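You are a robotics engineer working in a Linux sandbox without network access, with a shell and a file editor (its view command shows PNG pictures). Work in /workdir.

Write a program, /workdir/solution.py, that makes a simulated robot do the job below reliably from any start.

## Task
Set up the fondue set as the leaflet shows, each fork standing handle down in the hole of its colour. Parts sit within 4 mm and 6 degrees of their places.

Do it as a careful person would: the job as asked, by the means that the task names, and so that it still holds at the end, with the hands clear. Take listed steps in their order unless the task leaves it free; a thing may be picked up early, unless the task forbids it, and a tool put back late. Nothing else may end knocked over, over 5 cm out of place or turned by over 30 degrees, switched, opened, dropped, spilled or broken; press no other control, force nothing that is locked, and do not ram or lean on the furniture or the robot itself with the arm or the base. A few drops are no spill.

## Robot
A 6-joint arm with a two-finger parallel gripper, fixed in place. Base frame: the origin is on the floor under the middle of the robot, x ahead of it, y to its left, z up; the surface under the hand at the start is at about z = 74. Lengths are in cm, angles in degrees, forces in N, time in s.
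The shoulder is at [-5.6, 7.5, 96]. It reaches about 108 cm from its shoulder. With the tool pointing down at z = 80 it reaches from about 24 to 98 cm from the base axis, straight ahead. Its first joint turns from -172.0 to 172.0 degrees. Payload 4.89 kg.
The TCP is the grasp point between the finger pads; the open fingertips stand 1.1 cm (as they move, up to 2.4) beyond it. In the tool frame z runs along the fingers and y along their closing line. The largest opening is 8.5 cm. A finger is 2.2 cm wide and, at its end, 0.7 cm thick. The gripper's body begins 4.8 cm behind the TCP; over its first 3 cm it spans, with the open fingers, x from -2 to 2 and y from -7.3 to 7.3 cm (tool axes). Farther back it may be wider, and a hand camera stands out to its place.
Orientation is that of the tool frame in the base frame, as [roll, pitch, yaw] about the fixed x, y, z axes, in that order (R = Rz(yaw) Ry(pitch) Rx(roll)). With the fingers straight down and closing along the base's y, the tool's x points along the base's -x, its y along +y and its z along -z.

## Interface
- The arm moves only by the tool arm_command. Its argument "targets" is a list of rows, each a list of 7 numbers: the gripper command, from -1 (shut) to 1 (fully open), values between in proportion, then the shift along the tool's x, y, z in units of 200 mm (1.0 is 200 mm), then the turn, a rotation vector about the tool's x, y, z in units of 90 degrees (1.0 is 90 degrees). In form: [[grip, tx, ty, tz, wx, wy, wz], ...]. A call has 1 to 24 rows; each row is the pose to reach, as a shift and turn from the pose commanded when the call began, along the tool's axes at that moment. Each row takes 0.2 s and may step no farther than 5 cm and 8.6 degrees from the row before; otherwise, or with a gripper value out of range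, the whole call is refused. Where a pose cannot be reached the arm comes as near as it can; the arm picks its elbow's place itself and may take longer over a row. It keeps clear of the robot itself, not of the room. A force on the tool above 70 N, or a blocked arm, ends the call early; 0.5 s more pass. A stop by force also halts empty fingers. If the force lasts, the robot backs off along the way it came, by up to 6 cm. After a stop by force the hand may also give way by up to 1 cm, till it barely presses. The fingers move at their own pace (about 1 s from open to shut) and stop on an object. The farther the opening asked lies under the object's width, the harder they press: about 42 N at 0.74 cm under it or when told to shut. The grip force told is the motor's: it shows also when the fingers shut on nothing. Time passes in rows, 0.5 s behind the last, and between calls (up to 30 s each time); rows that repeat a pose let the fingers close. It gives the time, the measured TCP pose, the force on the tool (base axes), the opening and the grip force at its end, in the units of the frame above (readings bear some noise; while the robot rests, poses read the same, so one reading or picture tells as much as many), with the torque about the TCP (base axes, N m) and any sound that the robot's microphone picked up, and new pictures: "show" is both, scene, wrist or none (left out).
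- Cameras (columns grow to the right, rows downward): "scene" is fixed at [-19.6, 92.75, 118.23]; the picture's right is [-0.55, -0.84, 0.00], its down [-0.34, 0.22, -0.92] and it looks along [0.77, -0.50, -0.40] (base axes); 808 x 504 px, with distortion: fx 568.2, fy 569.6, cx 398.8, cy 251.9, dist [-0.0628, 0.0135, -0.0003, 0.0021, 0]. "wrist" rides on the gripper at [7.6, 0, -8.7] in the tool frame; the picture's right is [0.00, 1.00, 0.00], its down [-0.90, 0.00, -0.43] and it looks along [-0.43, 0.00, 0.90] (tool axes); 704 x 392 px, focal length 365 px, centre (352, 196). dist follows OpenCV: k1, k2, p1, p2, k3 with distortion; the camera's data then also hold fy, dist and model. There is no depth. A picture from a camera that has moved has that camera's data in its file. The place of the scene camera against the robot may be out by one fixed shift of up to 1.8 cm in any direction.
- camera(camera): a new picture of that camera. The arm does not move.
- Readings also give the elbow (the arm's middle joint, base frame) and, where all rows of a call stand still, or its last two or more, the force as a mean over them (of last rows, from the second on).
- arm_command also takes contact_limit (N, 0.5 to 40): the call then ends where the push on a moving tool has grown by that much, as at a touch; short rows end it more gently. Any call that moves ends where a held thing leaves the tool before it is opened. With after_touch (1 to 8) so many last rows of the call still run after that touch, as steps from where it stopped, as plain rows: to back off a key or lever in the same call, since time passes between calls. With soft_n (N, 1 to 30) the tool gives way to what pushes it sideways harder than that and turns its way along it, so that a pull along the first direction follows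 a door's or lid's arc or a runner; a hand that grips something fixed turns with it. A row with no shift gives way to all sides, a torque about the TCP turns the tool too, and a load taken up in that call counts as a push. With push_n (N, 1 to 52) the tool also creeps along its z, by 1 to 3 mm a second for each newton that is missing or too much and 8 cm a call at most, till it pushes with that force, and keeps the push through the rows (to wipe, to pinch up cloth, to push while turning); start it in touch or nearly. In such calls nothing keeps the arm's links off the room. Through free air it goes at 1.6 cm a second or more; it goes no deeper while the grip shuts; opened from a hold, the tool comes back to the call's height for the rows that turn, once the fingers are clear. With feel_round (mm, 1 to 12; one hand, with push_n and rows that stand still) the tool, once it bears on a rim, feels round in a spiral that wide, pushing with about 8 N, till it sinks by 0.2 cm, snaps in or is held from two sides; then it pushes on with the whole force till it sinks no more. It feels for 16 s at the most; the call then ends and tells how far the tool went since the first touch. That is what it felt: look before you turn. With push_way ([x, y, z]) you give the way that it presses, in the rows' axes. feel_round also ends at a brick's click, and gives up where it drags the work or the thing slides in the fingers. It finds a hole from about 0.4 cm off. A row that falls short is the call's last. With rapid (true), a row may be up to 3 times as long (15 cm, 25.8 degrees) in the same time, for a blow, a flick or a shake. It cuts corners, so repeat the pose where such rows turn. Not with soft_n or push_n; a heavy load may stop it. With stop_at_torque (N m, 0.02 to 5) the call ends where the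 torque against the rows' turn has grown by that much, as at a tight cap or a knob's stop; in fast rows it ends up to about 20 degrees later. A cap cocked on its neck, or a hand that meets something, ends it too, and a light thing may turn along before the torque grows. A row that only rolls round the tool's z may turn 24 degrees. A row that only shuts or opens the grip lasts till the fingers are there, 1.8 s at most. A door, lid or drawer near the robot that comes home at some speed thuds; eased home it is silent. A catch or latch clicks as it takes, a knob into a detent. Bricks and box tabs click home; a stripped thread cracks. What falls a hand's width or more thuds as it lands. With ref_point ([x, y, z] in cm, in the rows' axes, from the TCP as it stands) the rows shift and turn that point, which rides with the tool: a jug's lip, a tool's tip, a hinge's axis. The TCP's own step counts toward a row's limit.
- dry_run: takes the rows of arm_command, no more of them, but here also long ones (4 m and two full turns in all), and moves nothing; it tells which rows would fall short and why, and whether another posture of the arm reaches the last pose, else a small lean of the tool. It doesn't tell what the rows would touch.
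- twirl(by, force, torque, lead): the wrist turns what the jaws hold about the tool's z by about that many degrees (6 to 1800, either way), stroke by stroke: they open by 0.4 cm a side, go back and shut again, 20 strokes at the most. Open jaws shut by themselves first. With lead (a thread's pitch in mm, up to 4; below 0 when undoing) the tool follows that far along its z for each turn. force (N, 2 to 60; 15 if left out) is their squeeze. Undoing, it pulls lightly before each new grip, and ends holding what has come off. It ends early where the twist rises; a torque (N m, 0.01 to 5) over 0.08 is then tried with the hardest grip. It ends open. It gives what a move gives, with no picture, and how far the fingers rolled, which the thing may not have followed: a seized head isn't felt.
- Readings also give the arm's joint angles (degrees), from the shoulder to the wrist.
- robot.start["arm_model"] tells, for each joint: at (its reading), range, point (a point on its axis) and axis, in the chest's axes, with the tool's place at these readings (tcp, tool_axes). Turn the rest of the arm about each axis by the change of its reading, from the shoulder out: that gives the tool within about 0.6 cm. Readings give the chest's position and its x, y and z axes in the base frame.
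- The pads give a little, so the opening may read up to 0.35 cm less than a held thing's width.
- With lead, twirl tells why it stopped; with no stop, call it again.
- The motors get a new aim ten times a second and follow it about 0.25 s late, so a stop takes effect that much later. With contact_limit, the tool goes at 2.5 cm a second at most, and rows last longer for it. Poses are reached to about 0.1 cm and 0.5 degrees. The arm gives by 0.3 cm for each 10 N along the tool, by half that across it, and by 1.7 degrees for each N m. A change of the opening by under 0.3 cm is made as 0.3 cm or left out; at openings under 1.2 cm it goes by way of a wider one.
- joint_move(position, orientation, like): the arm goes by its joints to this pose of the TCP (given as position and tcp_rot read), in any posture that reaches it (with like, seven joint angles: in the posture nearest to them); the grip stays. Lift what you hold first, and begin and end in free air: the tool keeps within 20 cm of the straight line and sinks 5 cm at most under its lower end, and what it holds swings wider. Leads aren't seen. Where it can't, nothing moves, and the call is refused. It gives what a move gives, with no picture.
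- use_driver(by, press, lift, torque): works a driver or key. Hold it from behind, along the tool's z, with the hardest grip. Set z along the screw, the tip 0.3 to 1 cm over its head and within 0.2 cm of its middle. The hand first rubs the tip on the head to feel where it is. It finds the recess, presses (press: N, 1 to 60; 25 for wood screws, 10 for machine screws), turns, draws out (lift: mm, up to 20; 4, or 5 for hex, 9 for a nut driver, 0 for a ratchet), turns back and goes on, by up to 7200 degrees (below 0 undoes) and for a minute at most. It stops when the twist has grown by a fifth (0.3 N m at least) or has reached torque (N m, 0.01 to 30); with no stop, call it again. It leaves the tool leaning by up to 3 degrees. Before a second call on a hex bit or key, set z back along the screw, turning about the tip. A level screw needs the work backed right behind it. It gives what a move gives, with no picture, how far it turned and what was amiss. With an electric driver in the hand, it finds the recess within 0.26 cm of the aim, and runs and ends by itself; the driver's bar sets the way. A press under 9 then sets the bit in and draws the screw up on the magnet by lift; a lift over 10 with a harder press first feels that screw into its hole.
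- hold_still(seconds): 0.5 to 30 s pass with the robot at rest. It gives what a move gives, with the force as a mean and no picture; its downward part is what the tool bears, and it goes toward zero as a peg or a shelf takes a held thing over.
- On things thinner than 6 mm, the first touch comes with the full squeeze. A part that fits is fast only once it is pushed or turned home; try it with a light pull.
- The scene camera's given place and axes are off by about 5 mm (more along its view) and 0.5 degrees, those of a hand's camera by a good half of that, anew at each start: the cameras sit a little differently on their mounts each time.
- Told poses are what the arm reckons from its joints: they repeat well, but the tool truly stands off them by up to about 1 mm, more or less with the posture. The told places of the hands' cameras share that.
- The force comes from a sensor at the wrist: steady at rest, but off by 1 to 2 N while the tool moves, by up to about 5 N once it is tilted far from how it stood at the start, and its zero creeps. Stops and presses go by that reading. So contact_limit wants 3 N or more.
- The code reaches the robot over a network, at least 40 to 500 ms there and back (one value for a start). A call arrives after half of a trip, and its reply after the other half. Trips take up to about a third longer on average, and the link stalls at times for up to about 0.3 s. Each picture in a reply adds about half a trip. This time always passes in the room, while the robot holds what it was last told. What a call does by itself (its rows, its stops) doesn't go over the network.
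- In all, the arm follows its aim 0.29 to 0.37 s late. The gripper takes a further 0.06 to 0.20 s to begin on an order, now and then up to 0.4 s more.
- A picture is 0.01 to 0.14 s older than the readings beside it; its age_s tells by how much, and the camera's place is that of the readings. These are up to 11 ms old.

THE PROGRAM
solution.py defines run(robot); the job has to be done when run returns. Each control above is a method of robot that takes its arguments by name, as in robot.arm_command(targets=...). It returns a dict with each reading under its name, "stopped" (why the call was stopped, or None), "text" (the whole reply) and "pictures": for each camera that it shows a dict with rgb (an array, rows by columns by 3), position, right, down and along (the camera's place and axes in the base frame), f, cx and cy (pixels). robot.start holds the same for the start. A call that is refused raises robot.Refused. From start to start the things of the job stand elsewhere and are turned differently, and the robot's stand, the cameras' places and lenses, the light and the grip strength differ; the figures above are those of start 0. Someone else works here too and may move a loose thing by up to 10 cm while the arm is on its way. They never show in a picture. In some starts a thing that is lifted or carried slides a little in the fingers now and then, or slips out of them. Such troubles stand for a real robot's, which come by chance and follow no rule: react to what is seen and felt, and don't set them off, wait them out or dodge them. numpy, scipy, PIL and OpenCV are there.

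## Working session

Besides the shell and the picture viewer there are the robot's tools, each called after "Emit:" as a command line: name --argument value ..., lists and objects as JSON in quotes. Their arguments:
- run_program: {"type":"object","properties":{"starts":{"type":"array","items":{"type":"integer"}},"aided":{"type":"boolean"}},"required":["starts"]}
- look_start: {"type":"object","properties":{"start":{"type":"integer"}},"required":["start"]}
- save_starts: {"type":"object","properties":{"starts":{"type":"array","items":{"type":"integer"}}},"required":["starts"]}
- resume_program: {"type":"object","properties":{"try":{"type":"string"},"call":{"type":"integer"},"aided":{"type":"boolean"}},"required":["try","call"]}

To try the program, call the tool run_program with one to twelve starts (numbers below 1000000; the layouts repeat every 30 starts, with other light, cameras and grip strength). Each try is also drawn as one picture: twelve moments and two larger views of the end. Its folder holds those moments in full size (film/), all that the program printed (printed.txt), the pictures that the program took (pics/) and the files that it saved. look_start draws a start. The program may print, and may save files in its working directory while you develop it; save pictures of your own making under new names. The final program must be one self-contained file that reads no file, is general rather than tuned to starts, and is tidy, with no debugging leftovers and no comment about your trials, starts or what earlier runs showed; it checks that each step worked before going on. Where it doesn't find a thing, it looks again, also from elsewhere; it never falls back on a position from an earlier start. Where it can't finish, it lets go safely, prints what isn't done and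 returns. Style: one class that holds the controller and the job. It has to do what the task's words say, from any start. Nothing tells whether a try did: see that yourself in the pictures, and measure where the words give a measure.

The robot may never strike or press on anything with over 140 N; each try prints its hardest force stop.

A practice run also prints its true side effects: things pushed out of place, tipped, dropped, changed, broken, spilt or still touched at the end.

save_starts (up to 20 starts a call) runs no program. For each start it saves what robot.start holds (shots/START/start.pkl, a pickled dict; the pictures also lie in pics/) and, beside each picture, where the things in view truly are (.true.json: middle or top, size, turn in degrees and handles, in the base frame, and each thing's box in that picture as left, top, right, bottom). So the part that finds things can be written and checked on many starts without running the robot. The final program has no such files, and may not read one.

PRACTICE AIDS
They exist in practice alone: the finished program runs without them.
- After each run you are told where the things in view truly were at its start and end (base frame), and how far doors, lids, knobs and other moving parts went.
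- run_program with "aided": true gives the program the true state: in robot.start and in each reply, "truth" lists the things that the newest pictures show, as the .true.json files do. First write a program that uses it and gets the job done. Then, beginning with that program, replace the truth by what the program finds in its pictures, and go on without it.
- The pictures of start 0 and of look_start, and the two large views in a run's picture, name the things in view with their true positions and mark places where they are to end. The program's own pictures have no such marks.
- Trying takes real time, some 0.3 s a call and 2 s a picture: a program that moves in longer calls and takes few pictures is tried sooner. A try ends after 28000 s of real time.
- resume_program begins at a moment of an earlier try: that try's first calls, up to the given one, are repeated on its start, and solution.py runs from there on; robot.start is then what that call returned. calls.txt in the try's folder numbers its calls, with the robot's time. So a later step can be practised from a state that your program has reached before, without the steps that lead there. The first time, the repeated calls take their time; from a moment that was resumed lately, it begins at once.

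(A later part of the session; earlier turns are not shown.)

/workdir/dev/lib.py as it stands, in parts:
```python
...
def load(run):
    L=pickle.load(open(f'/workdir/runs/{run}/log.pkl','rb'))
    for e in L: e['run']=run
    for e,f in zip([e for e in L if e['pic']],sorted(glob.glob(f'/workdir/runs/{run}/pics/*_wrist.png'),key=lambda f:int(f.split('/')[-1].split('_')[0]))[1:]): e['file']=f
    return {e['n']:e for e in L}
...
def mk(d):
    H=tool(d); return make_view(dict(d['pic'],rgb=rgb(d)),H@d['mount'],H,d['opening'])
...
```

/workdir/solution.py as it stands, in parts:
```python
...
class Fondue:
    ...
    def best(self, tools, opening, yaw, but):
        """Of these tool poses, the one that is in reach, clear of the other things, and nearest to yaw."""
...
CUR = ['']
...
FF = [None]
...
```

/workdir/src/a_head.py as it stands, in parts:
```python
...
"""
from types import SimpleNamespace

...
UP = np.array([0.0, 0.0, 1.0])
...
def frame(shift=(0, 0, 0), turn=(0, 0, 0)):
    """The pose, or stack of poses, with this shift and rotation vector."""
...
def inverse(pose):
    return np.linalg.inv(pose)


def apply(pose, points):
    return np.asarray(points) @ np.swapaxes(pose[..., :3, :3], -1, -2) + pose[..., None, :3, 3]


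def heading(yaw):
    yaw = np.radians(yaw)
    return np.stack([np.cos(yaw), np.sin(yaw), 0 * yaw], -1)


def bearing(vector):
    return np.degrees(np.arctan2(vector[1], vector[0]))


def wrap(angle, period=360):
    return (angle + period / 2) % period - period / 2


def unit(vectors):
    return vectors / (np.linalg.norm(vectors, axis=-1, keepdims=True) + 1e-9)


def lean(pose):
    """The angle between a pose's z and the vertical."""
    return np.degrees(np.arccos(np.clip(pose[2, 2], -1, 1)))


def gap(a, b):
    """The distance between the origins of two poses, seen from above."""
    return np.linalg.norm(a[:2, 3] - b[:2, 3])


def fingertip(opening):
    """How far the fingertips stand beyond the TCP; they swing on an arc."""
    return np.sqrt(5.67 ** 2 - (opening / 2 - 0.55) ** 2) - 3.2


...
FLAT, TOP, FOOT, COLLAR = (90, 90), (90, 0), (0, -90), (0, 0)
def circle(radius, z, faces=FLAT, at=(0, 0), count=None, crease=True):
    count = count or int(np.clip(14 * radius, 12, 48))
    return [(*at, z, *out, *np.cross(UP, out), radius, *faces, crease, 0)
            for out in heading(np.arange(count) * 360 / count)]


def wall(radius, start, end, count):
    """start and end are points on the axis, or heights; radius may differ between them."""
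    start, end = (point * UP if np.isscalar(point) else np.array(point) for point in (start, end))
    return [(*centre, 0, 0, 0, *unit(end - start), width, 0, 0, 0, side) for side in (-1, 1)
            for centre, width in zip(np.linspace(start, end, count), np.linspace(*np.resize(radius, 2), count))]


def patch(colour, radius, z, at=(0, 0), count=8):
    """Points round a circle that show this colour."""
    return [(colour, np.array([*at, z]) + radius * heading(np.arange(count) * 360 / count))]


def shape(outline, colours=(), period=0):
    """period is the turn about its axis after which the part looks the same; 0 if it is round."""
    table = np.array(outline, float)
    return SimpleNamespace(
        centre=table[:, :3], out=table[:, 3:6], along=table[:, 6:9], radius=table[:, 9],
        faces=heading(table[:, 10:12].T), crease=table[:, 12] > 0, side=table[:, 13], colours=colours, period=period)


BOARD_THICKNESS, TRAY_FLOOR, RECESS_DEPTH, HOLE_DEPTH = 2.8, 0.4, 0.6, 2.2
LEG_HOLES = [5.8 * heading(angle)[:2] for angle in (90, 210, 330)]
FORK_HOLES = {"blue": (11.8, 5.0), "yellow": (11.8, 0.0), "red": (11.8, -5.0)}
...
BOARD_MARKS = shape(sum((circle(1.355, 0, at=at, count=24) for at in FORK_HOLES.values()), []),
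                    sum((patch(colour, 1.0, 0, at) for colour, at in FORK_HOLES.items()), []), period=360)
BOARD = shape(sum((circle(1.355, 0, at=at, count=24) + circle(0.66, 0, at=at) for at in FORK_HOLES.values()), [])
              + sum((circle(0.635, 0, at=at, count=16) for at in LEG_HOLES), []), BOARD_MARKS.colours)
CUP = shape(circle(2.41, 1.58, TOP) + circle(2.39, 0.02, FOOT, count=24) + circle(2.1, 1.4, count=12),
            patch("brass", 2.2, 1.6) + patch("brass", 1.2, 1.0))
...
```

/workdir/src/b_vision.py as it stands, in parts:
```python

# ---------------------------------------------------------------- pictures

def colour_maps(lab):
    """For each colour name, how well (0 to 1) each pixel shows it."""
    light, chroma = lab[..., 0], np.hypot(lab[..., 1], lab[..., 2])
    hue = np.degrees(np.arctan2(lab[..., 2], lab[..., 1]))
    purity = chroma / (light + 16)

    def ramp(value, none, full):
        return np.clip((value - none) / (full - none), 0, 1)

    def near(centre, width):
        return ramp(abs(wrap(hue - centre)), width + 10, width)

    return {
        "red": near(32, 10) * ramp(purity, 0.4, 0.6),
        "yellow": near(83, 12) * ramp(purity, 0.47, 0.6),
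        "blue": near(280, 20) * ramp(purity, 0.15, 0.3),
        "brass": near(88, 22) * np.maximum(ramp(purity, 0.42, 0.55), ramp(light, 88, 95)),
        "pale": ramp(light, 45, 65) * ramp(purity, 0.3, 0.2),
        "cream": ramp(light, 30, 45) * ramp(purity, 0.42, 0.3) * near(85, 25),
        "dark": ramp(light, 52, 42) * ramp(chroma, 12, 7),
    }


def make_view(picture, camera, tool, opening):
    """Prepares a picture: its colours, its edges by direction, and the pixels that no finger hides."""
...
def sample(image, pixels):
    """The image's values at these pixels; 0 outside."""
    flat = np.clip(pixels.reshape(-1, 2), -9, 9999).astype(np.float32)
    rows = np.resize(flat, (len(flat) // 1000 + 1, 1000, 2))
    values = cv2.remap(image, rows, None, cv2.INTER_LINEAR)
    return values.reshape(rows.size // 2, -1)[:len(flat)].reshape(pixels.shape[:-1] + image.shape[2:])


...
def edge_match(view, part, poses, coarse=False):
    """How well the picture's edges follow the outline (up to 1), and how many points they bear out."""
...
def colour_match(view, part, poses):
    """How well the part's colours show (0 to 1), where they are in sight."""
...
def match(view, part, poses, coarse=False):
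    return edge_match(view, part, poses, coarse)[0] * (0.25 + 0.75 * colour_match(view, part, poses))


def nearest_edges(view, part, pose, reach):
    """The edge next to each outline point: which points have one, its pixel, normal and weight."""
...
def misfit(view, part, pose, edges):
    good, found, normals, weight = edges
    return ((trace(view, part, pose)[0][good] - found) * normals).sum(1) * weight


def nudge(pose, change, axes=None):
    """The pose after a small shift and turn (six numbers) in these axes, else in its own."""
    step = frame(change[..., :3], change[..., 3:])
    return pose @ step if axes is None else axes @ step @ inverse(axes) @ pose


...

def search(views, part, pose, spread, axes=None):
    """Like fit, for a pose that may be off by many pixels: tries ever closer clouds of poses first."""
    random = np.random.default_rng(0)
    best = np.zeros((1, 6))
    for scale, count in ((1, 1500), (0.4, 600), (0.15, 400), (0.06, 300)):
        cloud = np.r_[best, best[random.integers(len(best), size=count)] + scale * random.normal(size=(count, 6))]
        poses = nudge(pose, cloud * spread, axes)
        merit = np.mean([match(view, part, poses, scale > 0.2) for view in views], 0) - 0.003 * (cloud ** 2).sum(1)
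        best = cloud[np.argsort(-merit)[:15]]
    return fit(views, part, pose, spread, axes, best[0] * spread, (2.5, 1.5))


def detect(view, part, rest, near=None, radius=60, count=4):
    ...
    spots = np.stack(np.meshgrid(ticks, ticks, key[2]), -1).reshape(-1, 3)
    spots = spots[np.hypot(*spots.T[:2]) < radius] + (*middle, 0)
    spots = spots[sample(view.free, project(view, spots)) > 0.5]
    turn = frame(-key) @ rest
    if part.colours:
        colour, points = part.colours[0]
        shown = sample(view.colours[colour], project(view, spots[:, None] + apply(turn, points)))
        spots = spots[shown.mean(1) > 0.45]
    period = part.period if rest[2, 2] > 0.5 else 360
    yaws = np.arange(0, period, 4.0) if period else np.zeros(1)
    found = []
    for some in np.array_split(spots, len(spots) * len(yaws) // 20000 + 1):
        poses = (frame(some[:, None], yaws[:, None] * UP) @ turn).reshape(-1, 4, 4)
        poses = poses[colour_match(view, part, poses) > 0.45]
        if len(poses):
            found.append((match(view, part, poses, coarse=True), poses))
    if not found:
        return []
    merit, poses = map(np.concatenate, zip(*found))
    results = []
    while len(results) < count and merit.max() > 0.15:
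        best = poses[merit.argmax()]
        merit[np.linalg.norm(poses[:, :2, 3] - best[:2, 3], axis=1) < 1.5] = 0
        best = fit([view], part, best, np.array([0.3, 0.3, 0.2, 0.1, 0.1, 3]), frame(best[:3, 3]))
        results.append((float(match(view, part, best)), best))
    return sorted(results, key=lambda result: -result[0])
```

View /workdir/start0/pics/000_scene.png

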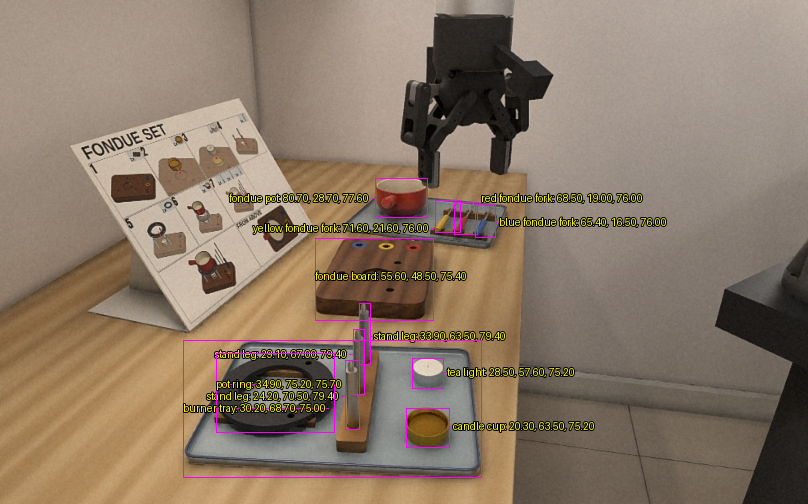

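```bash
cd /workdir && cat runs/010_start16/out.txt | cut -c1-230 | head -120; ls runs/010_start16; cat dev/dims.py | head -50
```

```text
  #1 find_board>track_board detect other 0.97[47.  48.9] 0.73[47.3 46.7] 0.70[67.9 37.8] 0.66[47.9 43.8] 0.2s
  #2 brate BOARD m [0.96] 150 d [-0.32  0.   -0.05] [ 0.  -0.2 -0. ] 
  #3 brate BOARD m [0.97] 151 d [-0.46 -0.05 -0.22] [-0.3 -0.3 -0.3] 
  #4 brate BOARD m [0.97] 152 d [-0.73  0.15  0.08] [-0.   0.   0.1] 
  #5 brate BOARD m [0.97] 152 d [-0.36  0.18  0.05] [-0.2 -0.5 -0. ] 
  #6 brate BOARD m [0.97] 151 d [-0.18  0.6   0.1 ] [ 0.3 -0.5  0.1] 
  #7 brate BOARD m [0.97] 139 d [ 0.02  0.45 -0.1 ] [ 0.1 -0.3 -0.2] 
  #8 brate BOARD m [0.97] 140 d [-1.    0.21 -0.13] [-0.3 -0.  -0.2] 
CAL [46.77 49.5  76.86] -26.20223495088592 [ 7.45  0.06 -8.2 ] [(array([46.8 , 49.52, 75.4 ]), -26.0)]
  #9 survey>spot detect candle cup 0.55[14.6 64.7] 0.1s
  #9 survey>spot detect tea light 0.97[23.1 58.8] 0.91[15.2 64.7] 0.37[63.2 76.4] 0.36[10.8 64.5] 0.6s
  #9 survey>spot detect leg 1 0.68[23.8 68.1] 0.60[19.1 71.7] 0.56[28.6 64.5] 0.34[66.4 79. ] 0.9s
  #9 survey>spot detect leg 1 0.68[23.8 68.1] 0.60[19.1 71.7] 0.56[28.6 64.5] 0.34[66.4 79. ] 0.8s
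  #9 survey>spot detect leg 1 0.68[23.8 68.1] 0.60[19.1 71.7] 0.56[28.6 64.5] 0.34[66.4 79. ] 0.8s
  #9 survey>spot detect ring 0.81[29.9 76.2] 0.19[29.3 74.8] 0.17[28.8 77.1] 0.17[31.  75.5] 0.7s
  #9 survey>spot detect pot 0.46[52.7 80.4] 0.42[63.2 67.1] 0.41[51.1 80.1] 0.39[62.1 66.8] 0.5s
  #9 survey>spot detect blue fork  0.0s
  #9 survey>spot detect yellow fork  0.0s
  #9 survey>spot detect red fork 0.37[63.1 73.9] 0.24[61.4 73.5] 0.22[57.3 79.3] 0.18[59.9 77.7] 0.3s
  #10 survey>spot detect candle cup  0.0s
  #10 survey>spot detect leg 1 0.57[55.1 19.9] 0.51[75.9 74.9] 0.49[71.8 22.3] 0.46[70.2 30.2] 0.9s
  #10 survey>spot detect pot 0.94[73.6 26.9] 0.48[75.2 26.7] 0.47[73.5 25.1] 0.39[73.4 28.1] 1.1s
  #10 survey>spot detect blue fork 0.38[52.4 18.6] 0.37[58.5 13.6] 0.26[53.5 17.7] 0.19[59.2 11.9] 0.2s
  #10 survey>spot detect yellow fork 0.65[56.8 25.2] 0.40[63.5 20.1] 0.33[55.6 26.1] 0.20[58.4 24. ] 0.3s
  #10 survey>spot detect red fork 0.69[54.3 22. ] 0.49[61.1 16.9] 0.23[64.5 36.2] 0.22[64.  34.6] 0.4s
  #11 survey>spot detect candle cup 0.93[15. 65.] 0.38[16.2 64.2] 0.18[14.  65.6] 0.2s
  #11 survey>spot detect leg 1 0.64[28.7 64.6] 0.63[24.  68.2] 0.61[19.1 71.8] 0.58[57.2 24.8] 1.0s
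  #11 survey>spot detect blue fork 0.59[52.  18.6] 0.37[58.3 14. ] 0.27[49.8 20.3] 0.23[56.5 15.3] 0.3s
  #12 survey>spot detect blue fork  0.0s
  #13 survey>spot detect blue fork 0.62[52.  18.8] 0.37[50.6 19.8] 0.35[58.8 13.7] 0.32[57. 15.] 0.4s
== candle cup t 65.3 # 13
  #14 put>pick>sight>spot detect candle cup 0.92[15.1 64.8] 0.1s
  #15 pick  m [ 0.92 -0.04] -5 d [ 0.01  0.01 -0.01] [ 0.1 -0.2 -0. ] err [-1.64  2.56  0.15] lean 0.3/0 yaw -0.0/-37.0
SETBACK candle cup #15 put>pick it is no longer where it was seen
== candle cup t 77.4 # 16
  #17 put>pick>sight>spot detect candle cup 0.93[16.7 62.2] 0.13[15.9 60.8] 0.1s
  #18 pick  m [0.94 0.89] 45 d [ 0.02  0.02 -0.02] [ 0.2 -0.2 -0. ] err [-0.02  0.03  0.04] lean 0.3/0 yaw -0.0/-37.0
  #27 approach>gauge  m [0.81] 32 d [ 0.08  0.01 -0.28] [ 0.  -1.2 -0. ] err [ 0.07  0.09 -0.07] lean 1.4/0 yaw -41.1/-81.0
  #27 approach>track_board BOARD m [0.87] 136 d [-0.01  0.02 -0.  ] [ 0. -0. -0.] 
  #28 insert>gauge  m [0.8] 31 d [-0.02  0.    0.04] [ 0.   0.1 -0. ] err [ 0.05  0.11 -0.01] lean 0.3/1 yaw -41.6/-82.0
  #28 insert>track_board BOARD m [0.87] 136 d [ 0.02 -0.01  0.02] [ 0. -0.  0.] 
  #30 STOP put>insert>move stopped in row 11: the force on the tool changed b [46.82 49.55 79.43] F [0.2, 0.1, 0.2] op 4.72
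  #30 insert>gauge  m [0.79] 30 d [-0.07  0.    0.09] [-0.1 -0.7 -0. ] err [-0.01 -0.02  0.04] lean 0.6/0 yaw -41.1/-81.0
  #30 release in board [ 0.02 -0.01 -0.04] lean 0.6 tool [64.  -0.9 -0. ] F [0.2, 0.1, 0.2]
  #33 check>track_board BOARD m [0.97] 151 d [ 0.01 -0.02 -0.03] [ 0.  -0.  -0.1] 
  #33 check  m [0.76] 49 d [ 0.   -0.07  0.25] [ 1.3 -0.   0.4] err [-0.07 -0.08  0.3 ] lean 1.3/0 yaw -40.9/-81.0
== tea light t 121.6 # 33
  #34 put>pick>sight>spot detect tea light 0.85[23.1 58.8] 0.23[24.  53.6] 0.21[18.7 57.5] 0.19[24.9 62.2] 0.4s
  #35 pick  m [0.86 0.88] 38 d [ 0.05  0.01 -0.17] [ 0.5 -0.3 -0.1] err [-0.   -0.02  0.16] lean 0.6/0 yaw -0.1/-37.0
  #41 STOP put>approach>travel>move stopped in row 15: the held thing left the tool; t [46.76 49.56 91.17] F [0.1, 0.7, -0.2] op 3.36
SETBACK tea light #41 put>approach>travel>move it slipped out of the fingers
== tea light t 147.1 # 42
  #43 put>pick>sight>spot detect tea light 0.24[23.9 53.7] 0.16[19.7 57.1] 0.16[22.6 55.1] 0.15[16.9 59. ] 0.4s
  #44 put>pick>sight>spot detect tea light 0.29[31.7 66.5] 0.24[24.3 53.5] 0.20[34.2 67.3] 0.18[28.3 59.5] 0.4s
  #45 put>pick>sight>survey>spot detect tea light 0.61[45.7 50.3] 0.44[63.3 76.5] 0.32[25.7 84.6] 0.31[64.9 63.6] 0.4s
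  #45 put>pick>sight>survey>spot detect leg 1 0.70[23.8 68.1] 0.62[19.1 71.7] 0.58[28.7 64.6] 0.33[-1.  91.7] 0.8s
  #45 put>pick>sight>survey>spot detect leg 1 0.70[23.8 68.1] 0.62[19.1 71.7] 0.58[28.7 64.6] 0.33[-1.  91.7] 0.7s
  #45 put>pick>sight>survey>spot detect leg 1 0.70[23.8 68.1] 0.62[19.1 71.7] 0.58[28.7 64.6] 0.33[-1.  91.7] 0.9s
  #45 put>pick>sight>survey>spot detect ring 0.83[29.9 76.2] 0.19[28.7 75.4] 0.17[28.9 77.1] 0.17[31.1 75.4] 0.6s
  #45 put>pick>sight>survey>spot detect pot 0.50[52.3 80.4] 0.42[63.2 67. ] 0.39[62.1 66.8] 0.39[51.3 79.4] 0.4s
  #45 put>pick>sight>survey>spot detect blue fork  0.0s
  #45 put>pick>sight>survey>spot detect yellow fork 0.44[49.1 51.4] 0.39[46.4 43.4] 0.28[51.4 53.3] 0.27[47.9 43. ] 0.5s
  #45 put>pick>sight>survey>spot detect red fork 0.37[63.2 74. ] 0.21[61.4 82. ] 0.20[61.7 73.3] 0.18[57. 79.] 0.3s
  #46 put>pick>sight>survey>spot detect leg 1 0.57[55.1 19.9] 0.54[75.8 74.8] 0.50[71.9 22.4] 0.47[70.7 30.4] 0.9s
  #46 put>pick>sight>survey>spot detect pot 0.93[73.6 26.9] 0.49[74.9 26.7] 0.44[73.8 25.3] 0.42[72.6 26. ] 1.1s
  #46 put>pick>sight>survey>spot detect blue fork 0.45[52.3 18.6] 0.37[58.5 13.6] 0.25[53.4 17.7] 0.21[59.2 11.9] 0.3s
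  #46 put>pick>sight>survey>spot detect yellow fork 0.67[56.7 25.2] 0.40[63.5 20.1] 0.27[55.1 26.4] 0.24[47.1 52.9] 0.3s
  #46 put>pick>sight>survey>spot detect red fork 0.68[54.3 22. ] 0.50[61.  16.9] 0.25[63.6 35.1] 0.23[69.9 30.1] 0.4s
  #47 put>pick>sight>survey>spot detect leg 1 0.64[28.8 64.6] 0.63[19.2 71.7] 0.62[24.  68.1] 0.60[57.3 24.7] 0.8s
  #47 put>pick>sight>survey>spot detect blue fork 0.60[52.  18.6] 0.44[58.5 13.8] 0.27[49.9 20.3] 0.19[53.6 17.6] 0.2s
  #48 put>pick>sight>survey>spot detect blue fork  0.0s
  #49 put>pick>sight>survey>spot detect blue fork 0.62[52.  18.8] 0.39[50.6 19.8] 0.37[58.8 13.7] 0.33[57. 15.] 0.3s
  #50 put>pick>sight>spot detect tea light 0.58[44.4 52.5] 0.0s
  #51 put>pick>sight>spot detect tea light 0.44[44.1 51.1] 0.0s
SETBACK tea light #51 put>pick>sight it is not to be seen
== tea light t 197.8 # 52
  #53 put>pick>sight>spot detect tea light 0.44[44.1 51.2] 0.1s
  #54 put>pick>sight>spot detect tea light 0.44[43.5 52.7] 0.15[44.2 51.3] 0.1s
  #55 put>pick>sight>survey>spot detect tea light 0.61[45.7 50.3] 0.37[63.3 76.5] 0.33[25.8 84.7] 0.32[64.9 63.6] 0.4s
  #55 put>pick>sight>survey>spot detect leg 1 0.70[23.8 68.1] 0.64[19.1 71.7] 0.62[28.6 64.6] 0.34[23.2 74.6] 0.7s
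  #55 put>pick>sight>survey>spot detect leg 1 0.70[23.8 68.1] 0.64[19.1 71.7] 0.62[28.6 64.6] 0.34[23.2 74.6] 0.7s
  #55 put>pick>sight>survey>spot detect leg 1 0.70[23.8 68.1] 0.64[19.1 71.7] 0.62[28.6 64.6] 0.34[23.2 74.6] 0.8s
  #55 put>pick>sight>survey>spot detect ring 0.82[29.9 76.2] 0.22[28.6 75.5] 0.17[28.7 77.1] 0.13[29.5 74.5] 0.6s
  #55 put>pick>sight>survey>spot detect pot 0.48[52.4 80.4] 0.41[62.2 66.6] 0.40[63.2 67. ] 0.35[51.2 79.3] 0.5s
  #55 put>pick>sight>survey>spot detect blue fork  0.0s
  #55 put>pick>sight>survey>spot detect yellow fork 0.41[49.1 51.4] 0.28[46.2 43.5] 0.27[47.9 43. ] 0.26[51.  53.6] 0.4s
  #55 put>pick>sight>survey>spot detect red fork 0.35[63.1 74. ] 0.20[61.5 82. ] 0.18[61.5 73.3] 0.16[57.5 79.6] 0.2s
  #56 put>pick>sight>survey>spot detect pot 0.93[73.7 26.9] 0.48[75.2 26.7] 0.44[74.2 25.6] 0.36[73.3 28.2] 1.0s
  #56 put>pick>sight>survey>spot detect blue fork 0.46[52.5 18.6] 0.44[58.6 13.6] 0.22[59.4 11.9] 0.20[54.3 17.1] 0.2s
  #56 put>pick>sight>survey>spot detect yellow fork 0.67[56.9 25.2] 0.40[63.6 20.2] 0.29[41.  48.8] 0.27[55.3 26.4] 0.3s
  #56 put>pick>sight>survey>spot detect red fork 0.65[54.4 22. ] 0.47[61.2 16.9] 0.23[59.6 18.1] 0.22[64.3 34.8] 0.4s
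  #57 put>pick>sight>survey>spot detect blue fork 0.60[52.  18.6] 0.40[58.3 13.9] 0.28[50.1 20.1] 0.22[56.5 15.3] 0.3s
  #58 put>pick>sight>survey>spot detect blue fork  0.0s
  #59 put>pick>sight>survey>spot detect blue fork 0.62[52.  18.7] 0.38[50.6 19.8] 0.34[58.8 13.7] 0.32[57. 15.] 0.3s
  #60 put>pick>sight>spot detect tea light 0.59[44.4 52.4] 0.1s
  #61 put>pick>sight>spot detect tea light 0.44[44.1 51.1] 0.1s
SETBACK tea light #61 put>pick>sight it is not to be seen
== leg 1 t 245.2 # 62
  #63 put>pick>sight>spot detect leg 1 0.75[23.8 68.2] 0.71[19.  71.8] 0.68[28.6 64.6] 0.22[25.3 68.8] 0.5s
  #64 pick  m [0.74 0.68] 25 d [ 0.08 -0.02 -0.26] [-0.4  0.1 -0. ] err [ 0.06 -0.02  0.09] lean 0.5/0 yaw -0.0/-37.0
  #73 approach>gauge  m [0.78] 19 d [-0.06 -0.01  0.08] [-0.4 -1.5 -0. ] err [-0.01 -0.05  0.17] lean 1.3/0 yaw -26.4/-63.0
  #73 approach>track_board BOARD m [0.97] 101 d [-0.04 -0.   -0.01] [ 0.  -0.   0.1] 
  #74 insert>gauge  m [0.74] 19 d [ 0.07 -0.   -0.11] [-0.   0.3 -0. ] err [0.06 0.   0.1 ] lean 0.3/1 yaw -26.3/-63.0
  #74 insert>track_board BOARD m [0.97] 95 d [ 0.  0. -0.] [ 0. -0.  0.] 
  #77 STOP put>insert>move stopped in row 21: the force on the tool changed b [49.35 54.66 82.55] F [0.5, 0.5, 0.2] op 1.19
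  #77 release in board [ 0.06 -0.02  0.05] lean 0.2 tool [64.4 -1.3 -0. ] F [0.5, 0.5, 0.2]
  #80 check>track_board BOARD m [0.92] 137 d [-0.01 -0.01  0.01] [ 0. -0. -0.] 
  #80 check  m [0.58] 26 d [0.02 0.03 0.01] [ 0.5  0.1 -0. ] err [ 0.01 -0.01  0.06] lean 0.5/0 yaw -26.1/-63.0
== leg 2 t 292.4 # 80
  #81 put>pick>sight>spot detect leg 1 0.70[19.  71.7] 0.70[28.6 64.6] 0.38[16.8 71.9] 0.34[20.7 82.2] 0.6s
  #82 pick  m [0.71 0.66] 25 d [-0.01 -0.03 -0.12] [-0.2  0.2  0. ] err [ 0.02 -0.07  0.09] lean 0.4/0 yaw 0.0/-37.0
  #91 approach>gauge  m [0.66] 17 d [ 0.03 -0.   -0.  ] [-0.3 -1.2 -0. ] err [0.05 0.   0.04] lean 1.3/1 yaw -11.5/-48.0
  #91 approach>track_board BOARD m [0.93] 144 d [ 0.02  0.05 -0.02] [ 0.  -0.  -0.1] 
  #92 insert>gauge  m [0.61] 16 d [ 0.06 -0.   -0.1 ] [-0.1  0.5  0. ] err [-0.    0.06 -0.  ] lean 0.7/1 yaw -11.0/-48.0
  #92 insert>track_board BOARD m [0.96] 139 d [ 0.01 -0.05  0.01] [ 0.  -0.   0.1] 
  #94 STOP put>insert>move stopped in row 22: the force on the tool changed b [40.98 49.06 82.51] F [0.0, 0.9, 0.2] op 1.19
  #94 release in board [ 0.    0.06 -0.04] lean 0.2 tool [64.4 -0.8  0.1] F [0.0, 0.9, 0.2]
  #97 check>track_board BOARD m [0.88] 133 d [-0.    0.02  0.03] [ 0.  -0.  -0.1] 
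  #97 check  m [0.56] 25 d [ 0.01  0.11 -0.01] [ 1.  -0.3  0. ] err [0.08 0.04 0.06] lean 1.1/0 yaw -11.2/-48.0
== leg 3 t 337.5 # 97
calls.txt
film
film.png
log.pkl
out.txt
pics
printed.txt
solution.py
exec(open('dev/lib.py').read().replace(",'c_arm.py'",""))
LYING = frame(turn=(0, -90, 0))
RUNS=['009_start12','010_start5','010_start13','010_start9']
M={'pot':(lambda a,b,c,d:circle(5.475,6.22,count=64)+wall((a,b),(-6.8,0,c),(-9.6,0,d),8),[.88,1.15,4.7,5.2]),
 'fork':(lambda a,b,c,d,e,f,g,h:circle(a,b,(0,25),crease=False)+circle(c,d,(25,90),crease=False)+wall(e,8.8,14,5)+wall(f,.6,7.2,8)+circle(f,g,(0,-33),count=20,crease=False)+circle(h,0,(-33,-90),crease=False),[.6,7.5,.37,8,.2,.59,.25,.43]),
 'candle cup':(lambda a,b:circle(2.41,1.58,TOP)+circle(2.39,.02,FOOT,count=24)+circle(a,b,count=24),[2.1,1.4])}
ims=[]
for name,(G,x0) in M.items():
    inst=[]
    for r in RUNS:
        L=load(r)
        for cur in sorted({e['cur'] for e in L.values() if name in e['cur']}):
            es=[e for e in L.values() if e['cur']==cur and e['pic'] and 'pick' in e['where']][-2:]
            near=[e for e in L.values() if e['cur']==cur and e['held']][0]['poses'][cur]
            T=truth(es[0],cur,near[:3,3]); T=raised(T,0) if 0 else frame((es[0]['board'][2,3]-76.8)*UP)@T
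            if name=='fork': T=frame(T[:3,3],bearing(-near[:2,2])*UP)@LYING
            inst.append((es,[mk(e) for e in es],T))
    sh=lambda x: shape(G(*(x+x0)))
    n=len(x0); x=np.zeros(n+3*len(inst)); pose=lambda x,i:nudge(inst[i][2],np.r_[x[n+3*i:n+3*i+2],0,0,0,x[n+3*i+2]],frame(inst[i][2][:3,3]))
    for reach in (3,3,2,1.5):
        s=sh(x[:n]); E=[[nearest_edges(v,s,pose(x,i),reach) for v in I[1]] for i,I in enumerate(inst)]
        def err(x):
            s=sh(x[:n]); e=np.concatenate([misfit(v,s,pose(x,i),e) for i,I in enumerate(inst) for v,e in zip(I[1],E[i])])/(0.2*reach)
            return np.r_[np.sign(e)*np.sqrt(np.log1p(e*e)),x[:n]/0.3,x[n:]/np.tile([.1,.1,1],len(inst))]
        x=least_squares(err,x,max_nfev=6).x
    s=sh(x[:n]); print(name,(x[:n]+x0).round(3).tolist(),'match',np.array([match(v,s,pose(x,i)) for i,I in enumerate(inst) for v in I[1]])[:8])
    for j in (0,1):
        e,v=inst[1][0][j],inst[1][1][j]; c=trace(v,s,pose(x,1))[0]; c=np.clip(c,0,[704,392]); h=int(max(np.ptp(c,axis=0))/2+10); sc=240/h
        ims.append(cv2.resize(draw(e,v,[(s,pose(x,1),(0,255,0))],sc,(*(c.min(0)+c.max(0))/2,h)),(480,480)))
sheet(ims[:4],4)
```

```bash
cd /workdir && for r in runs/010_start5 runs/010_start9 runs/010_start13; do echo $r; awk '/== ring/,0' $r/out.txt | grep -E '==|track_board|gauge|release|check ' | cut -c1-170 | grep -E '==|approach>track|insert>track|release' ; done | head -80; grep -h "left the tool" runs/*/out.txt runs/*/printed.txt 2>/dev/null | cut -c1-200; python - <<'E'
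import json,glob
print(json.load(open(sorted(glob.glob('shots/0/*/*scene*.true.json')+glob.glob('shots/0/*scene*.true.json'))[0])))
E
```

```text
runs/010_start5
== ring t 254.3 # 96
  #105 approach>track_board BOARD m [0.65] 82 d [ 0.01 -0.03 -0.01] [ 0. -0.  0.] 
  #106 insert>track_board BOARD m [0.74] 87 d [-0.01  0.02 -0.01] [ 0. -0.  0.] 
  #109 release in board [0.01 0.03 0.01] lean 0.3 tool [60. -0.  0.] F [-0.7, 0.3, -1.8]
== pot t 292.4 # 112
  #121 approach>track_board BOARD m [0.68] 107 d [-0.03 -0.02  0.01] [ 0.  -0.  -0.1] 
  #122 insert>track_board BOARD m [0.69] 108 d [0.03 0.01 0.02] [ 0. -0. -0.] 
  #124 release in board [0.02 0.04 0.01] lean 0.7 tool [31.5  0.4  0.5] F [-0.3, -0.5, -1.5]
== blue fork t 327.9 # 127
  #137 approach>track_board BOARD m [0.53] 81 d [ 0.   -0.    0.05] [-0. -0. -0.] 
  #138 insert>track_board BOARD m [0.43] 39 d [0.01 0.02 0.03] [-0. -0. -0.] 
  #143 release in board [ 0.09 -0.02  0.16] lean 0.3 tool [-58.2 -64.1   0.4] F [1.4, -2.2, -0.9]
== yellow fork t 385.3 # 147
  #158 approach>track_board BOARD m [0.45] 73 d [-0.04  0.01  0.01] [-0.  -0.  -0.2] 
  #159 insert>track_board BOARD m [0.25] 23 d [ 0.02 -0.04 -0.04] [ 0.  -0.   0.2] 
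  #159 put>insert>track_board detect other  0.1s
  #164 release in board [ 0.13 -0.    0.6 ] lean 0.1 tool [-58.5 -63.6   0.4] F [2.1, -4.7, -1.1]
== red fork t 440.6 # 167
  #180 approach>track_board BOARD m [0.41] 64 d [0.   0.07 0.02] [-0.  -0.  -0.1] 
  #181 insert>track_board BOARD m [0.36] 28 d [ 0.02 -0.04  0.03] [ 0.  -0.   0.2] 
  #183 release in board [ 0.01 -0.    0.09] lean 0.3 tool [-57.6 -64.    1. ] F [1.3, -2.2, -0.4]
runs/010_start9
== ring t 237.1 # 100
  #109 approach>track_board BOARD m [0.64] 77 d [-0.03 -0.03  0.  ] [ 0. -0.  0.] 
  #110 insert>track_board BOARD m [0.73] 86 d [ 0.05 -0.   -0.03] [ 0.  0. -0.] 
  #115 release in board [-0.    0.04 -0.01] lean 0.3 tool [51.   0.7  0.5] F [-0.1, -0.2, -0.1]
== pot t 275.2 # 118
  #126 approach>track_board BOARD m [0.7] 108 d [ 0.02 -0.03  0.  ] [ 0. -0.  0.] 
  #127 insert>track_board BOARD m [0.69] 108 d [ 0.01 -0.01  0.02] [ 0. -0. -0.] 
  #130 release in board [ 0.05 -0.02  0.02] lean 0.5 tool [22.2 -0.3  1.4] F [-0.7, 0.7, -2.2]
== blue fork t 308.9 # 133
  #143 approach>track_board BOARD m [0.47] 74 d [ 0.02 -0.01  0.01] [ 0.  0. -0.] 
  #144 insert>track_board BOARD m [0.42] 39 d [-0.    0.05  0.01] [ 0.  -0.  -0.1] 
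  #149 release in board [ 0.02 -0.01  0.21] lean 0.4 tool [-69.3 -64.2  -1. ] F [-2.5, 2.3, 2.9]
== yellow fork t 364.0 # 153
  #165 approach>track_board BOARD m [0.45] 68 d [ 0.04 -0.01 -0.01] [-0. -0. -0.] 
  #166 insert>track_board BOARD m [0.27] 24 d [-0.01 -0.    0.  ] [-0. -0. -0.] 
  #166 put>insert>track_board detect other  0.1s
  #170 release in board [0.02 0.01 0.14] lean 0.3 tool [-67.4 -64.7   0.3] F [-2.3, 1.9, 2.0]
== red fork t 419.3 # 174
  #184 approach>track_board BOARD m [0.34] 51 d [ 0.03  0.   -0.01] [-0.   0.  -0.1] 
  #185 insert>track_board BOARD m [0.33] 23 d [ 0.02 -0.01  0.05] [ 0. -0. -0.] 
  #185 put>insert>track_board detect other 0.22[52.8 49.9] 0.12[54.2 50.6] 0.3s
  #190 release in board [ 0.06 -0.02  0.27] lean 0.4 tool [-67.4 -64.3   0.8] F [-2.8, 2.3, 2.3]
runs/010_start13
== ring t 307.1 # 107
  #116 approach>track_board BOARD m [0.65] 78 d [-0.02  0.01 -0.  ] [ 0. -0.  0.] 
  #117 insert>track_board BOARD m [0.77] 89 d [ 0.01  0.   -0.  ] [-0.   0.  -0.1] 
  #122 release in board [-0.   -0.01 -0.01] lean 0.2 tool [57.7  0.4 -0.1] F [0.5, -1.4, 1.1]
== pot t 352.8 # 125
  #133 approach>track_board BOARD m [0.7] 110 d [-0.02  0.02  0.01] [ 0.  -0.   0.1] 
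  #134 insert>track_board BOARD m [0.69] 108 d [0.01 0.02 0.01] [ 0. -0. -0.] 
  #139 release in board [-0.01 -0.    0.01] lean 0.3 tool [28.9  0.7  0.4] F [1.4, 0.7, -1.8]
== blue fork t 396.7 # 142
  #154 approach>track_board BOARD m [0.46] 70 d [-0.07 -0.02  0.08] [-0. -0. -0.] 
  #155 insert>track_board BOARD m [0.38] 40 d [-0.02  0.03  0.  ] [-0.  -0.  -0.1] 
  #157 release in board [ 0.02 -0.03  0.04] lean 0.2 tool [-61.9 -64.   -0.1] F [-1.6, -0.6, 2.2]
== yellow fork t 457.6 # 161
  #171 approach>track_board BOARD m [0.46] 68 d [-0.03 -0.   -0.  ] [-0.  -0.  -0.1] 
  #172 insert>track_board BOARD m [0.29] 27 d [ 0.01 -0.05 -0.01] [ 0. -0.  0.] 
  #177 release in board [ 0.01 -0.02  0.14] lean 0.3 tool [-62.2 -64.1  -0.2] F [-2.1, 0.1, 2.5]
== red fork t 514.8 # 180
  #190 approach>track_board BOARD m [0.34] 50 d [-0.04 -0.05  0.03] [-0. -0.  0.] 
  #191 insert>track_board BOARD m [0.31] 21 d [-0.    0.03  0.01] [-0.  -0.  -0.1] 
  #191 put>insert>track_board detect other 0.16[55.3 52.2] 0.11[54.1 50.9] 0.3s
  #194 release in board [0.   0.01 0.13] lean 0.3 tool [-60.9 -64.7   0.5] F [-1.9, -1.0, 2.3]
  #41 STOP put>approach>travel>move stopped in row 15: the held thing left the tool; t [46.76 49.56 91.17] F [0.1, 0.7, -0.2] op 3.36
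STOP stopped in row 3: the held thing left the tool; the commanded pose is now the measured one []
STOP stopped in row 5: the held thing left the tool; the commanded pose is now the measured one []
{'time_s': 0.0, 'things': [{'name': 'fondue board', 'centre': [55.6, 48.5, 75.4], 'size': [24.0, 17.0, 2.8], 'yaw': -39.0, 'tilt': 0, 'foot_top_z': [74.0, 76.8], 'box': [315, 238, 433, 320]}, {'name': 'stand leg', 'centre': [24.2, 70.5, 79.4], 'size': [1.2, 1.2, 10.0], 'yaw': -36.0, 'tilt': 0, 'foot_top_z': [74.4, 84.4], 'box': [345, 360, 359, 429]}, {'name': 'stand leg', 'centre': [29.1, 67.0, 79.4], 'size': [1.2, 1.2, 10.0], 'yaw': -36.0, 'tilt': 0, 'foot_top_z': [74.4, 84.4], 'box': [353, 329, 364, 394]}, {'name': 'stand leg', 'centre': [33.9, 63.5, 79.4], 'size': [1.2, 1.2, 10.0], 'yaw': -36.0, 'tilt': 0, 'foot_top_z': [74.4, 84.4], 'box': [359, 303, 370, 364]}, {'name': 'candle cup', 'centre': [20.3, 63.5, 75.2], 'size': [4.8, 4.8, 1.6], 'yaw': -36.0, 'tilt': 0, 'foot_top_z': [74.4, 76.0], 'box': [406, 408, 449, 447]}, {'name': 'tea light', 'centre': [28.5, 57.6, 75.2], 'size': [3.8, 3.8, 1.7], 'yaw': -36.0, 'tilt': 0, 'foot_top_z': [74.4, 76.1], 'box': [412, 358, 443, 388]}, {'name': 'pot ring', 'centre': [34.9, 75.2, 75.7], 'size': [13.8, 13.8, 0.8], 'yaw': -36.0, 'tilt': 0, 'foot_top_z': [75.3, 76.1], 'box': [216, 353, 334, 432]}, {'name': 'fondue pot', 'centre': [80.7, 28.7, 77.6], 'size': [16.2, 11.4, 6.4], 'yaw': -51.0, 'tilt': 0, 'foot_top_z': [74.4, 80.8], 'box': [375, 178, 427, 217]}, {'name': 'red fondue fork', 'centre': [68.5, 19.0, 76.0], 'size': [1.1, 1.1, 19.2], 'yaw': 131.0, 'tilt': 90, 'foot_top_z': [75.4, 76.6], 'box': [454, 202, 477, 234]}, {'name': 'yellow fondue fork', 'centre': [71.6, 21.6, 76.0], 'size': [1.1, 1.1, 19.2], 'yaw': 131.0, 'tilt': 90, 'foot_top_z':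 [75.4, 76.6], 'box': [435, 200, 460, 232]}, {'name': 'blue fondue fork', 'centre': [65.4, 16.5, 76.0], 'size': [1.1, 1.1, 19.2], 'yaw': 131.0, 'tilt': 90, 'foot_top_z': [75.4, 76.6], 'box': [475, 204, 495, 237]}, {'name': 'burner tray', 'centre': [30.2, 68.7, 75.0], 'size': [22.0, 31.0, 2.0], 'yaw': -36.0, 'tilt': 0, 'foot_top_z': [74.0, 76.0], 'box': [183, 340, 481, 477]}]}
```

```bash
cd /workdir && python - <<'E'
import re
s=open('src/a_head.py').read()
i=s.index('CUP = shape('); j=s.index('# ---------------------------------------------------------------- pictures') if '- pictures' in s else len(s)
new='''CUP = shape(circle(2.41, 1.58, TOP) + circle(2.39, 0.02, FOOT, count=24) + circle(2.15, 1.6, count=12),
            patch("brass", 2.2, 1.6) + patch("brass", 1.2, 1.0))
TEA_LIGHT = shape(circle(1.92, 1.7, TOP, count=36) + circle(1.9, 0.05, FOOT, count=12), patch("pale", 1.2, 1.7))
RING = shape(circle(6.89, 0.8, TOP) + circle(4.46, 0.8) + circle(6.9, 0, FOOT, count=24)
             + sum((circle(0.425, 0.8, at=at) for at in LEG_HOLES), []),
             patch("dark", 5.0, 0.8, count=12) + patch("dark", 6.5, 0.8, count=12), period=120)
POT = shape(circle(5.475, 6.22, count=64) + wall((0.93, 1.13), (-6.8, 0, 4.86), (-9.6, 0, 5.25), 8),
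            patch("red", 0.4, 5.0, (-8.5, 0)) + patch("cream", 4.6, 6.0), period=360)

LEG_TOP = circle(0.61, 8.8, TOP) + circle(0.3, 8.8, COLLAR, count=8) + wall(0.3, 9.1, 9.5, 2)
LEG = shape(LEG_TOP + wall(0.6, 0.5, 8.4, 10) + circle(0.6, 0.1, (0, -45), count=20, crease=False)
            + circle(0.5, 0, (-45, -90), crease=False), stripe("steel", (4.5, 1.0, 2.8, 6.3, 8.0)))
RACKED_LEG = shape(LEG_TOP + wall(0.6, 2.4, 8.4, 8) + circle(0.69, 1.6, COLLAR))
SEATED_LEG = shape(LEG_TOP + wall(0.6, 3.0, 8.4, 8) + circle(0.635, HOLE_DEPTH, COLLAR))

FORK_TOP = (circle(0.57, 7.55, (0, 25), crease=False) + circle(0.37, 7.98, (25, 90), crease=False)
            + wall(0.18, 8.8, 14, 5))
FORK = (FORK_TOP + wall(0.587, 0.6, 7.2, 8) + circle(0.587, 0.26, (0, -33), count=20, crease=False)
        + circle(0.39, 0, (-33, -90), crease=False))
SEATED_FORK = FORK_TOP + wall(0.587, 2.8, 7.2, 8)


'''
s=s[:i]+new
s=s.replace('''def shape(outline''','''def stripe(colour, heights):
    """Points along a rod's axis that show this colour."""
    return [(colour, np.outer([z], UP)) for z in heights]


def shape(outline''')
s=s.replace("crease=table[:, 12] > 0, side=table[:, 13], colours=colours, period=period)","crease=table[:, 12] > 0, side=table[:, 13],\n        table=table, colours=colours, period=period)")
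open('src/a_head.py','w').write(s)
print(open('src/b_vision.py').read()[:200])

s=open('src/b_vision.py').read()
s=s.replace('''        "dark": ramp(''','''        "steel": ramp(purity, 0.3, 0.2),
        "dark": ramp(''')
s=s.replace('''    period = part.period if rest[2, 2] > 0.5 else 360''','''    period = part.period if lean(rest) < 1 else 360''')
s=s.replace('''    found = []
    for some in np.array_split(spots, len(spots) * len(yaws) // 20000 + 1):
        poses = (frame(some[:, None], yaws[:, None] * UP) @ turn).reshape(-1, 4, 4)
        poses = poses[colour_match(view, part, poses) > 0.45]
        if len(poses):
            found.append((match(view, part, poses, coarse=True), poses))
''','''    found, sparse = [], shape(part.table[::7])
    for some in np.array_split(spots, len(spots) * len(yaws) // 20000 + 1):
        poses = (frame(some[:, None], yaws[:, None] * UP) @ turn).reshape(-1, 4, 4)
        poses = poses[colour_match(view, part, poses) > 0.45]
        poses = poses[np.argsort(-match(view, sparse, poses, coarse=True))[:1000]]
        found.append((match(view, part, poses, coarse=True), poses))
''')
s=s.replace('''    if not found:
        return []
    merit, poses''','''    merit, poses''').replace("merit.max() > 0.15","merit.max(initial=0) > 0.15")
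s=s.replace('''    return values.reshape(rows.size // 2, -1)[:len(flat)]''','''    return values.reshape(rows.size // 2, -1)[:len(flat)]''')
s=s.replace('''def search(views, part, pose, spread, axes=None):''','''def search(views, part, pose, spread, axes=None, effort=1):''')
s=s.replace('''        cloud = np.r_[best, best[random.integers(len(best), size=count)] + scale * random.normal(size=(count, 6))]
''','''        parents = best[random.integers(len(best), size=effort * count)]
        cloud = np.r_[best, parents + scale * random.normal(size=parents.shape)]
''')
open('src/b_vision.py','w').write(s)
E
cat > src/c_arm.py <<'E'


# ---------------------------------------------------------------- the arm

DOWN = frame(turn=(0, 180, 0))
WIDEST = 8.5


def hand(position=(0, 0, 0), yaw=0, tilt=0, roll=0):
    """A tool pose: fingers down, the camera looking toward yaw; tilt swings the fingers that way."""
    pose = frame(position)
    pose[:3, :3] = Rotation.from_euler("ZYX", [yaw, -tilt, roll], degrees=True).as_matrix()
    return pose @ DOWN


def hand_angles(pose):
    """Yaw, tilt and roll of a tool pose; the yaw is counted so that the last joint needn't flip."""
    yaw, pitch, roll = Rotation.from_matrix((pose @ DOWN)[:3, :3]).as_euler("ZYX", degrees=True)
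    arm = bearing(pose[:2, 3] - (6, 0)) - 11
    return np.array([arm + wrap(yaw - arm), -pitch, roll])


def raised(pose, height):
    return frame(height * UP) @ pose


def backed(tool, distance):
    """The tool pose this far back along the fingers."""
    return tool @ frame(-distance * UP)


def line(start, goal, stride):
    """Tool poses in even steps from just after the start to the goal."""
    a, b = (np.r_[pose[:3, 3], hand_angles(pose)] for pose in (start, goal))
    count = int(max(np.linalg.norm(b[:3] - a[:3]) / stride, abs(b[3:] - a[3:]).sum() / 8)) + 1
    return [hand(point[:3], *point[3:]) for point in np.linspace(a, b, count + 1)[1:]]


def strain(tool):
    """0 for a pose that the arm reaches with ease; grows beyond its reach and its wrist's limits."""
    wrist = tool[:3, 3] - 24.2 * tool[:3, 2] - (6, 0, 96)
    turn = bearing(wrist) - np.degrees(np.arcsin(min(1, 13.4 / np.hypot(*wrist[:2]))))
    bend = np.cross(heading(turn + 90), tool[:3, 2])
    wrist += 10 * unit(bend)
    reach = np.hypot(wrist @ heading(turn), wrist[2])
    twist = abs(bearing([bend @ tool[:3, 0], bend @ tool[:3, 1]]))
    return max(0, reach - 80) + max(0, twist - 165) / 5 + 20 * max(0, 0.3 - np.linalg.norm(bend))


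def within_reach(tool):
    """The pose drawn toward the robot as far as the arm needs."""
    while strain(tool) > 0 and np.hypot(*tool[:2, 3]) > 45:
        tool = frame(-heading(bearing(tool[:2, 3]))) @ tool
    return tool


def hand_body(opening):
    """Points that fill the fingers, the gripper's body and the camera, in tool axes."""
    def box(low, high):
        ticks = [np.linspace(a, b, int(b - a) + 2) for a, b in zip(low, high)]
        return np.stack(np.meshgrid(*ticks), -1).reshape(-1, 3)

    inner, tip = opening / 2, fingertip(opening)
    half = np.r_[box((-1.1, inner, tip - 1), (1.1, inner + 0.8, tip)),
                 box((-1.1, inner, tip - 4), (1.1, inner + 1.5, tip - 1)),
                 box((-1.5, inner, tip - 6), (1.5, inner + 3.3, tip - 4.2)),
                 box((-2, 0, -7), (2, 7.3, -4.8)), box((2, 0, -9), (11, 3, -7))]
    return np.r_[half, half * (1, -1, 1)]


def distances(points, posts):
    """How far each point is beside and above each upright post (x, y, radius, top)."""
    posts = np.reshape(posts, (-1, 4))
    return np.linalg.norm(points[:, None, :2] - posts[:, :2], axis=2) - posts[:, 2], points[:, 2:] - posts[:, 3]


# ---------------------------------------------------------------- the steps of the leaflet

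LYING = frame(turn=(0, -90, 0))
PINCH = 1.55  # how far beyond the TCP a thin thing lies between the pads


def grips_from_above(height, width, yaws=range(0, 360, 15), radius=0):
    """Tool poses in a part's axes, with the fingertips at this height and closing along a radius."""
    return [(0, hand(radius * heading(yaw) + (height + fingertip(width)) * UP, yaw + 90)) for yaw in yaws]


def grips_on_lying_rod(heights):
    """Slanted grips that let the hand stand a lying rod up, each with a handicap if it is a makeshift."""
    return [(60 * rank + 5 * abs(skew), frame(z * UP) @ inverse(LYING) @ backed(hand(yaw=skew, tilt=25), PINCH))
            for rank, z in enumerate(heights) for skew in (0, -12, 12)]


def step(name, shapes, rest, grips, jaws, seat, entry, radius, height, turns=range(0, 360, 15)):
    """One part to be put in its place.

    shapes are its looks as it waits, when free and when seated; rest is how it waits, over the tray's
    floor; jaws are the openings before the grip, on the part, and asked for; seat is its place on the
    board, which it enters from the height entry; turns are the yaws that it may have there.
    """
    waiting, free, seated = shapes
    hull = [radius * heading(np.arange(0, 360, 15)) + z * UP for z in np.linspace(0, height, 8)]
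    return SimpleNamespace(
        name=name, waiting=waiting, free=free, seated=seated, rest=rest, grips=grips, open=jaws[0],
        width=jaws[1], squeeze=jaws[2], seat=frame(seat), entry=entry, radius=radius, height=height,
        turns=turns, rod=radius < 1, body=np.concatenate(hull + [free.centre]),
        pose=None, astray=False, bad_grips=[], done=False)


def leaflet():
    steps = [
        step("candle cup", [CUP] * 3, frame(), grips_from_above(0.8, 4.8), (6.8, 4.8, 4.0),
             (0, 0, -RECESS_DEPTH), RECESS_DEPTH, 2.4, 1.6),
        step("tea light", [TEA_LIGHT] * 3, frame(), grips_from_above(1.0, 3.8), (5.8, 3.8, 3.4),
             (0, 0, 0.3), 0.7, 1.9, 1.7)]
    steps += [
        step(f"leg {number}", [RACKED_LEG, LEG, SEATED_LEG], frame(),
             grips_from_above(5.4, 1.2) + grips_on_lying_rod((5.8, 7.4, 4.8)), (3.2, 1.2, 0),
             (*hole, -HOLE_DEPTH), HOLE_DEPTH, 0.6, 10)
        for number, hole in enumerate(LEG_HOLES, 1)]
    steps += [
        step("ring", [RING] * 3, frame(0.9 * UP), grips_from_above(0.1, 2.5, (30, 150, 270), 5.675),
             (4.5, 2.5, 0), (0, 0, 6.6), 1.2, 6.9, 0.8, turns=(0, 120, 240)),
        step("pot", [POT] * 3, frame(), grips_from_above(3.9, 0.6, (0,), 5.4), (3.0, 0.6, 0),
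             (0, 0, 6.6), 0.9, 5.7, 6.4, turns=(0,))]
    for colour, hole in FORK_HOLES.items():
        free = shape(FORK, stripe(colour, (4.0, 1.0, 2.5, 5.5, 7.2)))
        seated = shape(SEATED_FORK, stripe(colour, (3.5, 5.0, 6.5)))
        steps.append(step(f"{colour} fork", [free, free, seated], raised(LYING, 1.6), grips_on_lying_rod((5.8, 4.8)),
                          (2.8, 1.15, 0), (*hole, -HOLE_DEPTH), HOLE_DEPTH, 0.6, 19.2, turns=range(-60, 65, 5)))
    return steps


def middle(part, pose):
    """The middle of a part's main body."""
    return apply(pose, min(part.height, 9) / 2 * UP)[0]


def unrolled(pose):
    """A leaning rod's pose, turned about the rod so that its y is level."""
    level = unit(np.cross(pose[:3, 2], UP))
    pose = pose.copy()
    pose[:3, :2] = np.c_[np.cross(level, pose[:3, 2]), level]
    return pose
E
sed -i 's/LEG_HOLES = \[5.8 \* heading(angle)\[:2\] for angle in (90, 210, 330)\]/LEG_HOLES = [5.8 * heading(angle)[:2] for angle in (210, 90, 330)]/' src/a_head.py
cat > src/d_job.py <<'E'


class Setback(Exception):
    """A step went wrong."""


class Fondue:
    """The controller and the job."""

    def __init__(self, robot):
        self.robot = robot
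        self.read(robot.start)
        self.asked = self.opening
        picture = robot.start["pictures"]["wrist"]
        camera = frame(picture["position"])
        axes = np.stack([picture["right"], picture["down"], picture["along"]], 1)
        camera[:3, :3] = Rotation.from_matrix(axes).as_matrix()
        self.mount = inverse(self.tool) @ camera
        self.table = 74.0
        self.board = None
        self.steps = leaflet()
        self.rack = []
        self.held = None  # the part in the hand
        self.hold = None  # its pose in tool axes

    # ------------------------------------------------------------ moving

    def read(self, reply):
        self.reply = reply
        self.opening = reply["opening"]
        self.tool = frame(reply["position"])
        self.tool[:3, :3] = Rotation.from_euler("xyz", reply["tcp_rot"], degrees=True).as_matrix()

    def move(self, *goals, opening=None, stride=4.0, rest=0, show=False, **options):
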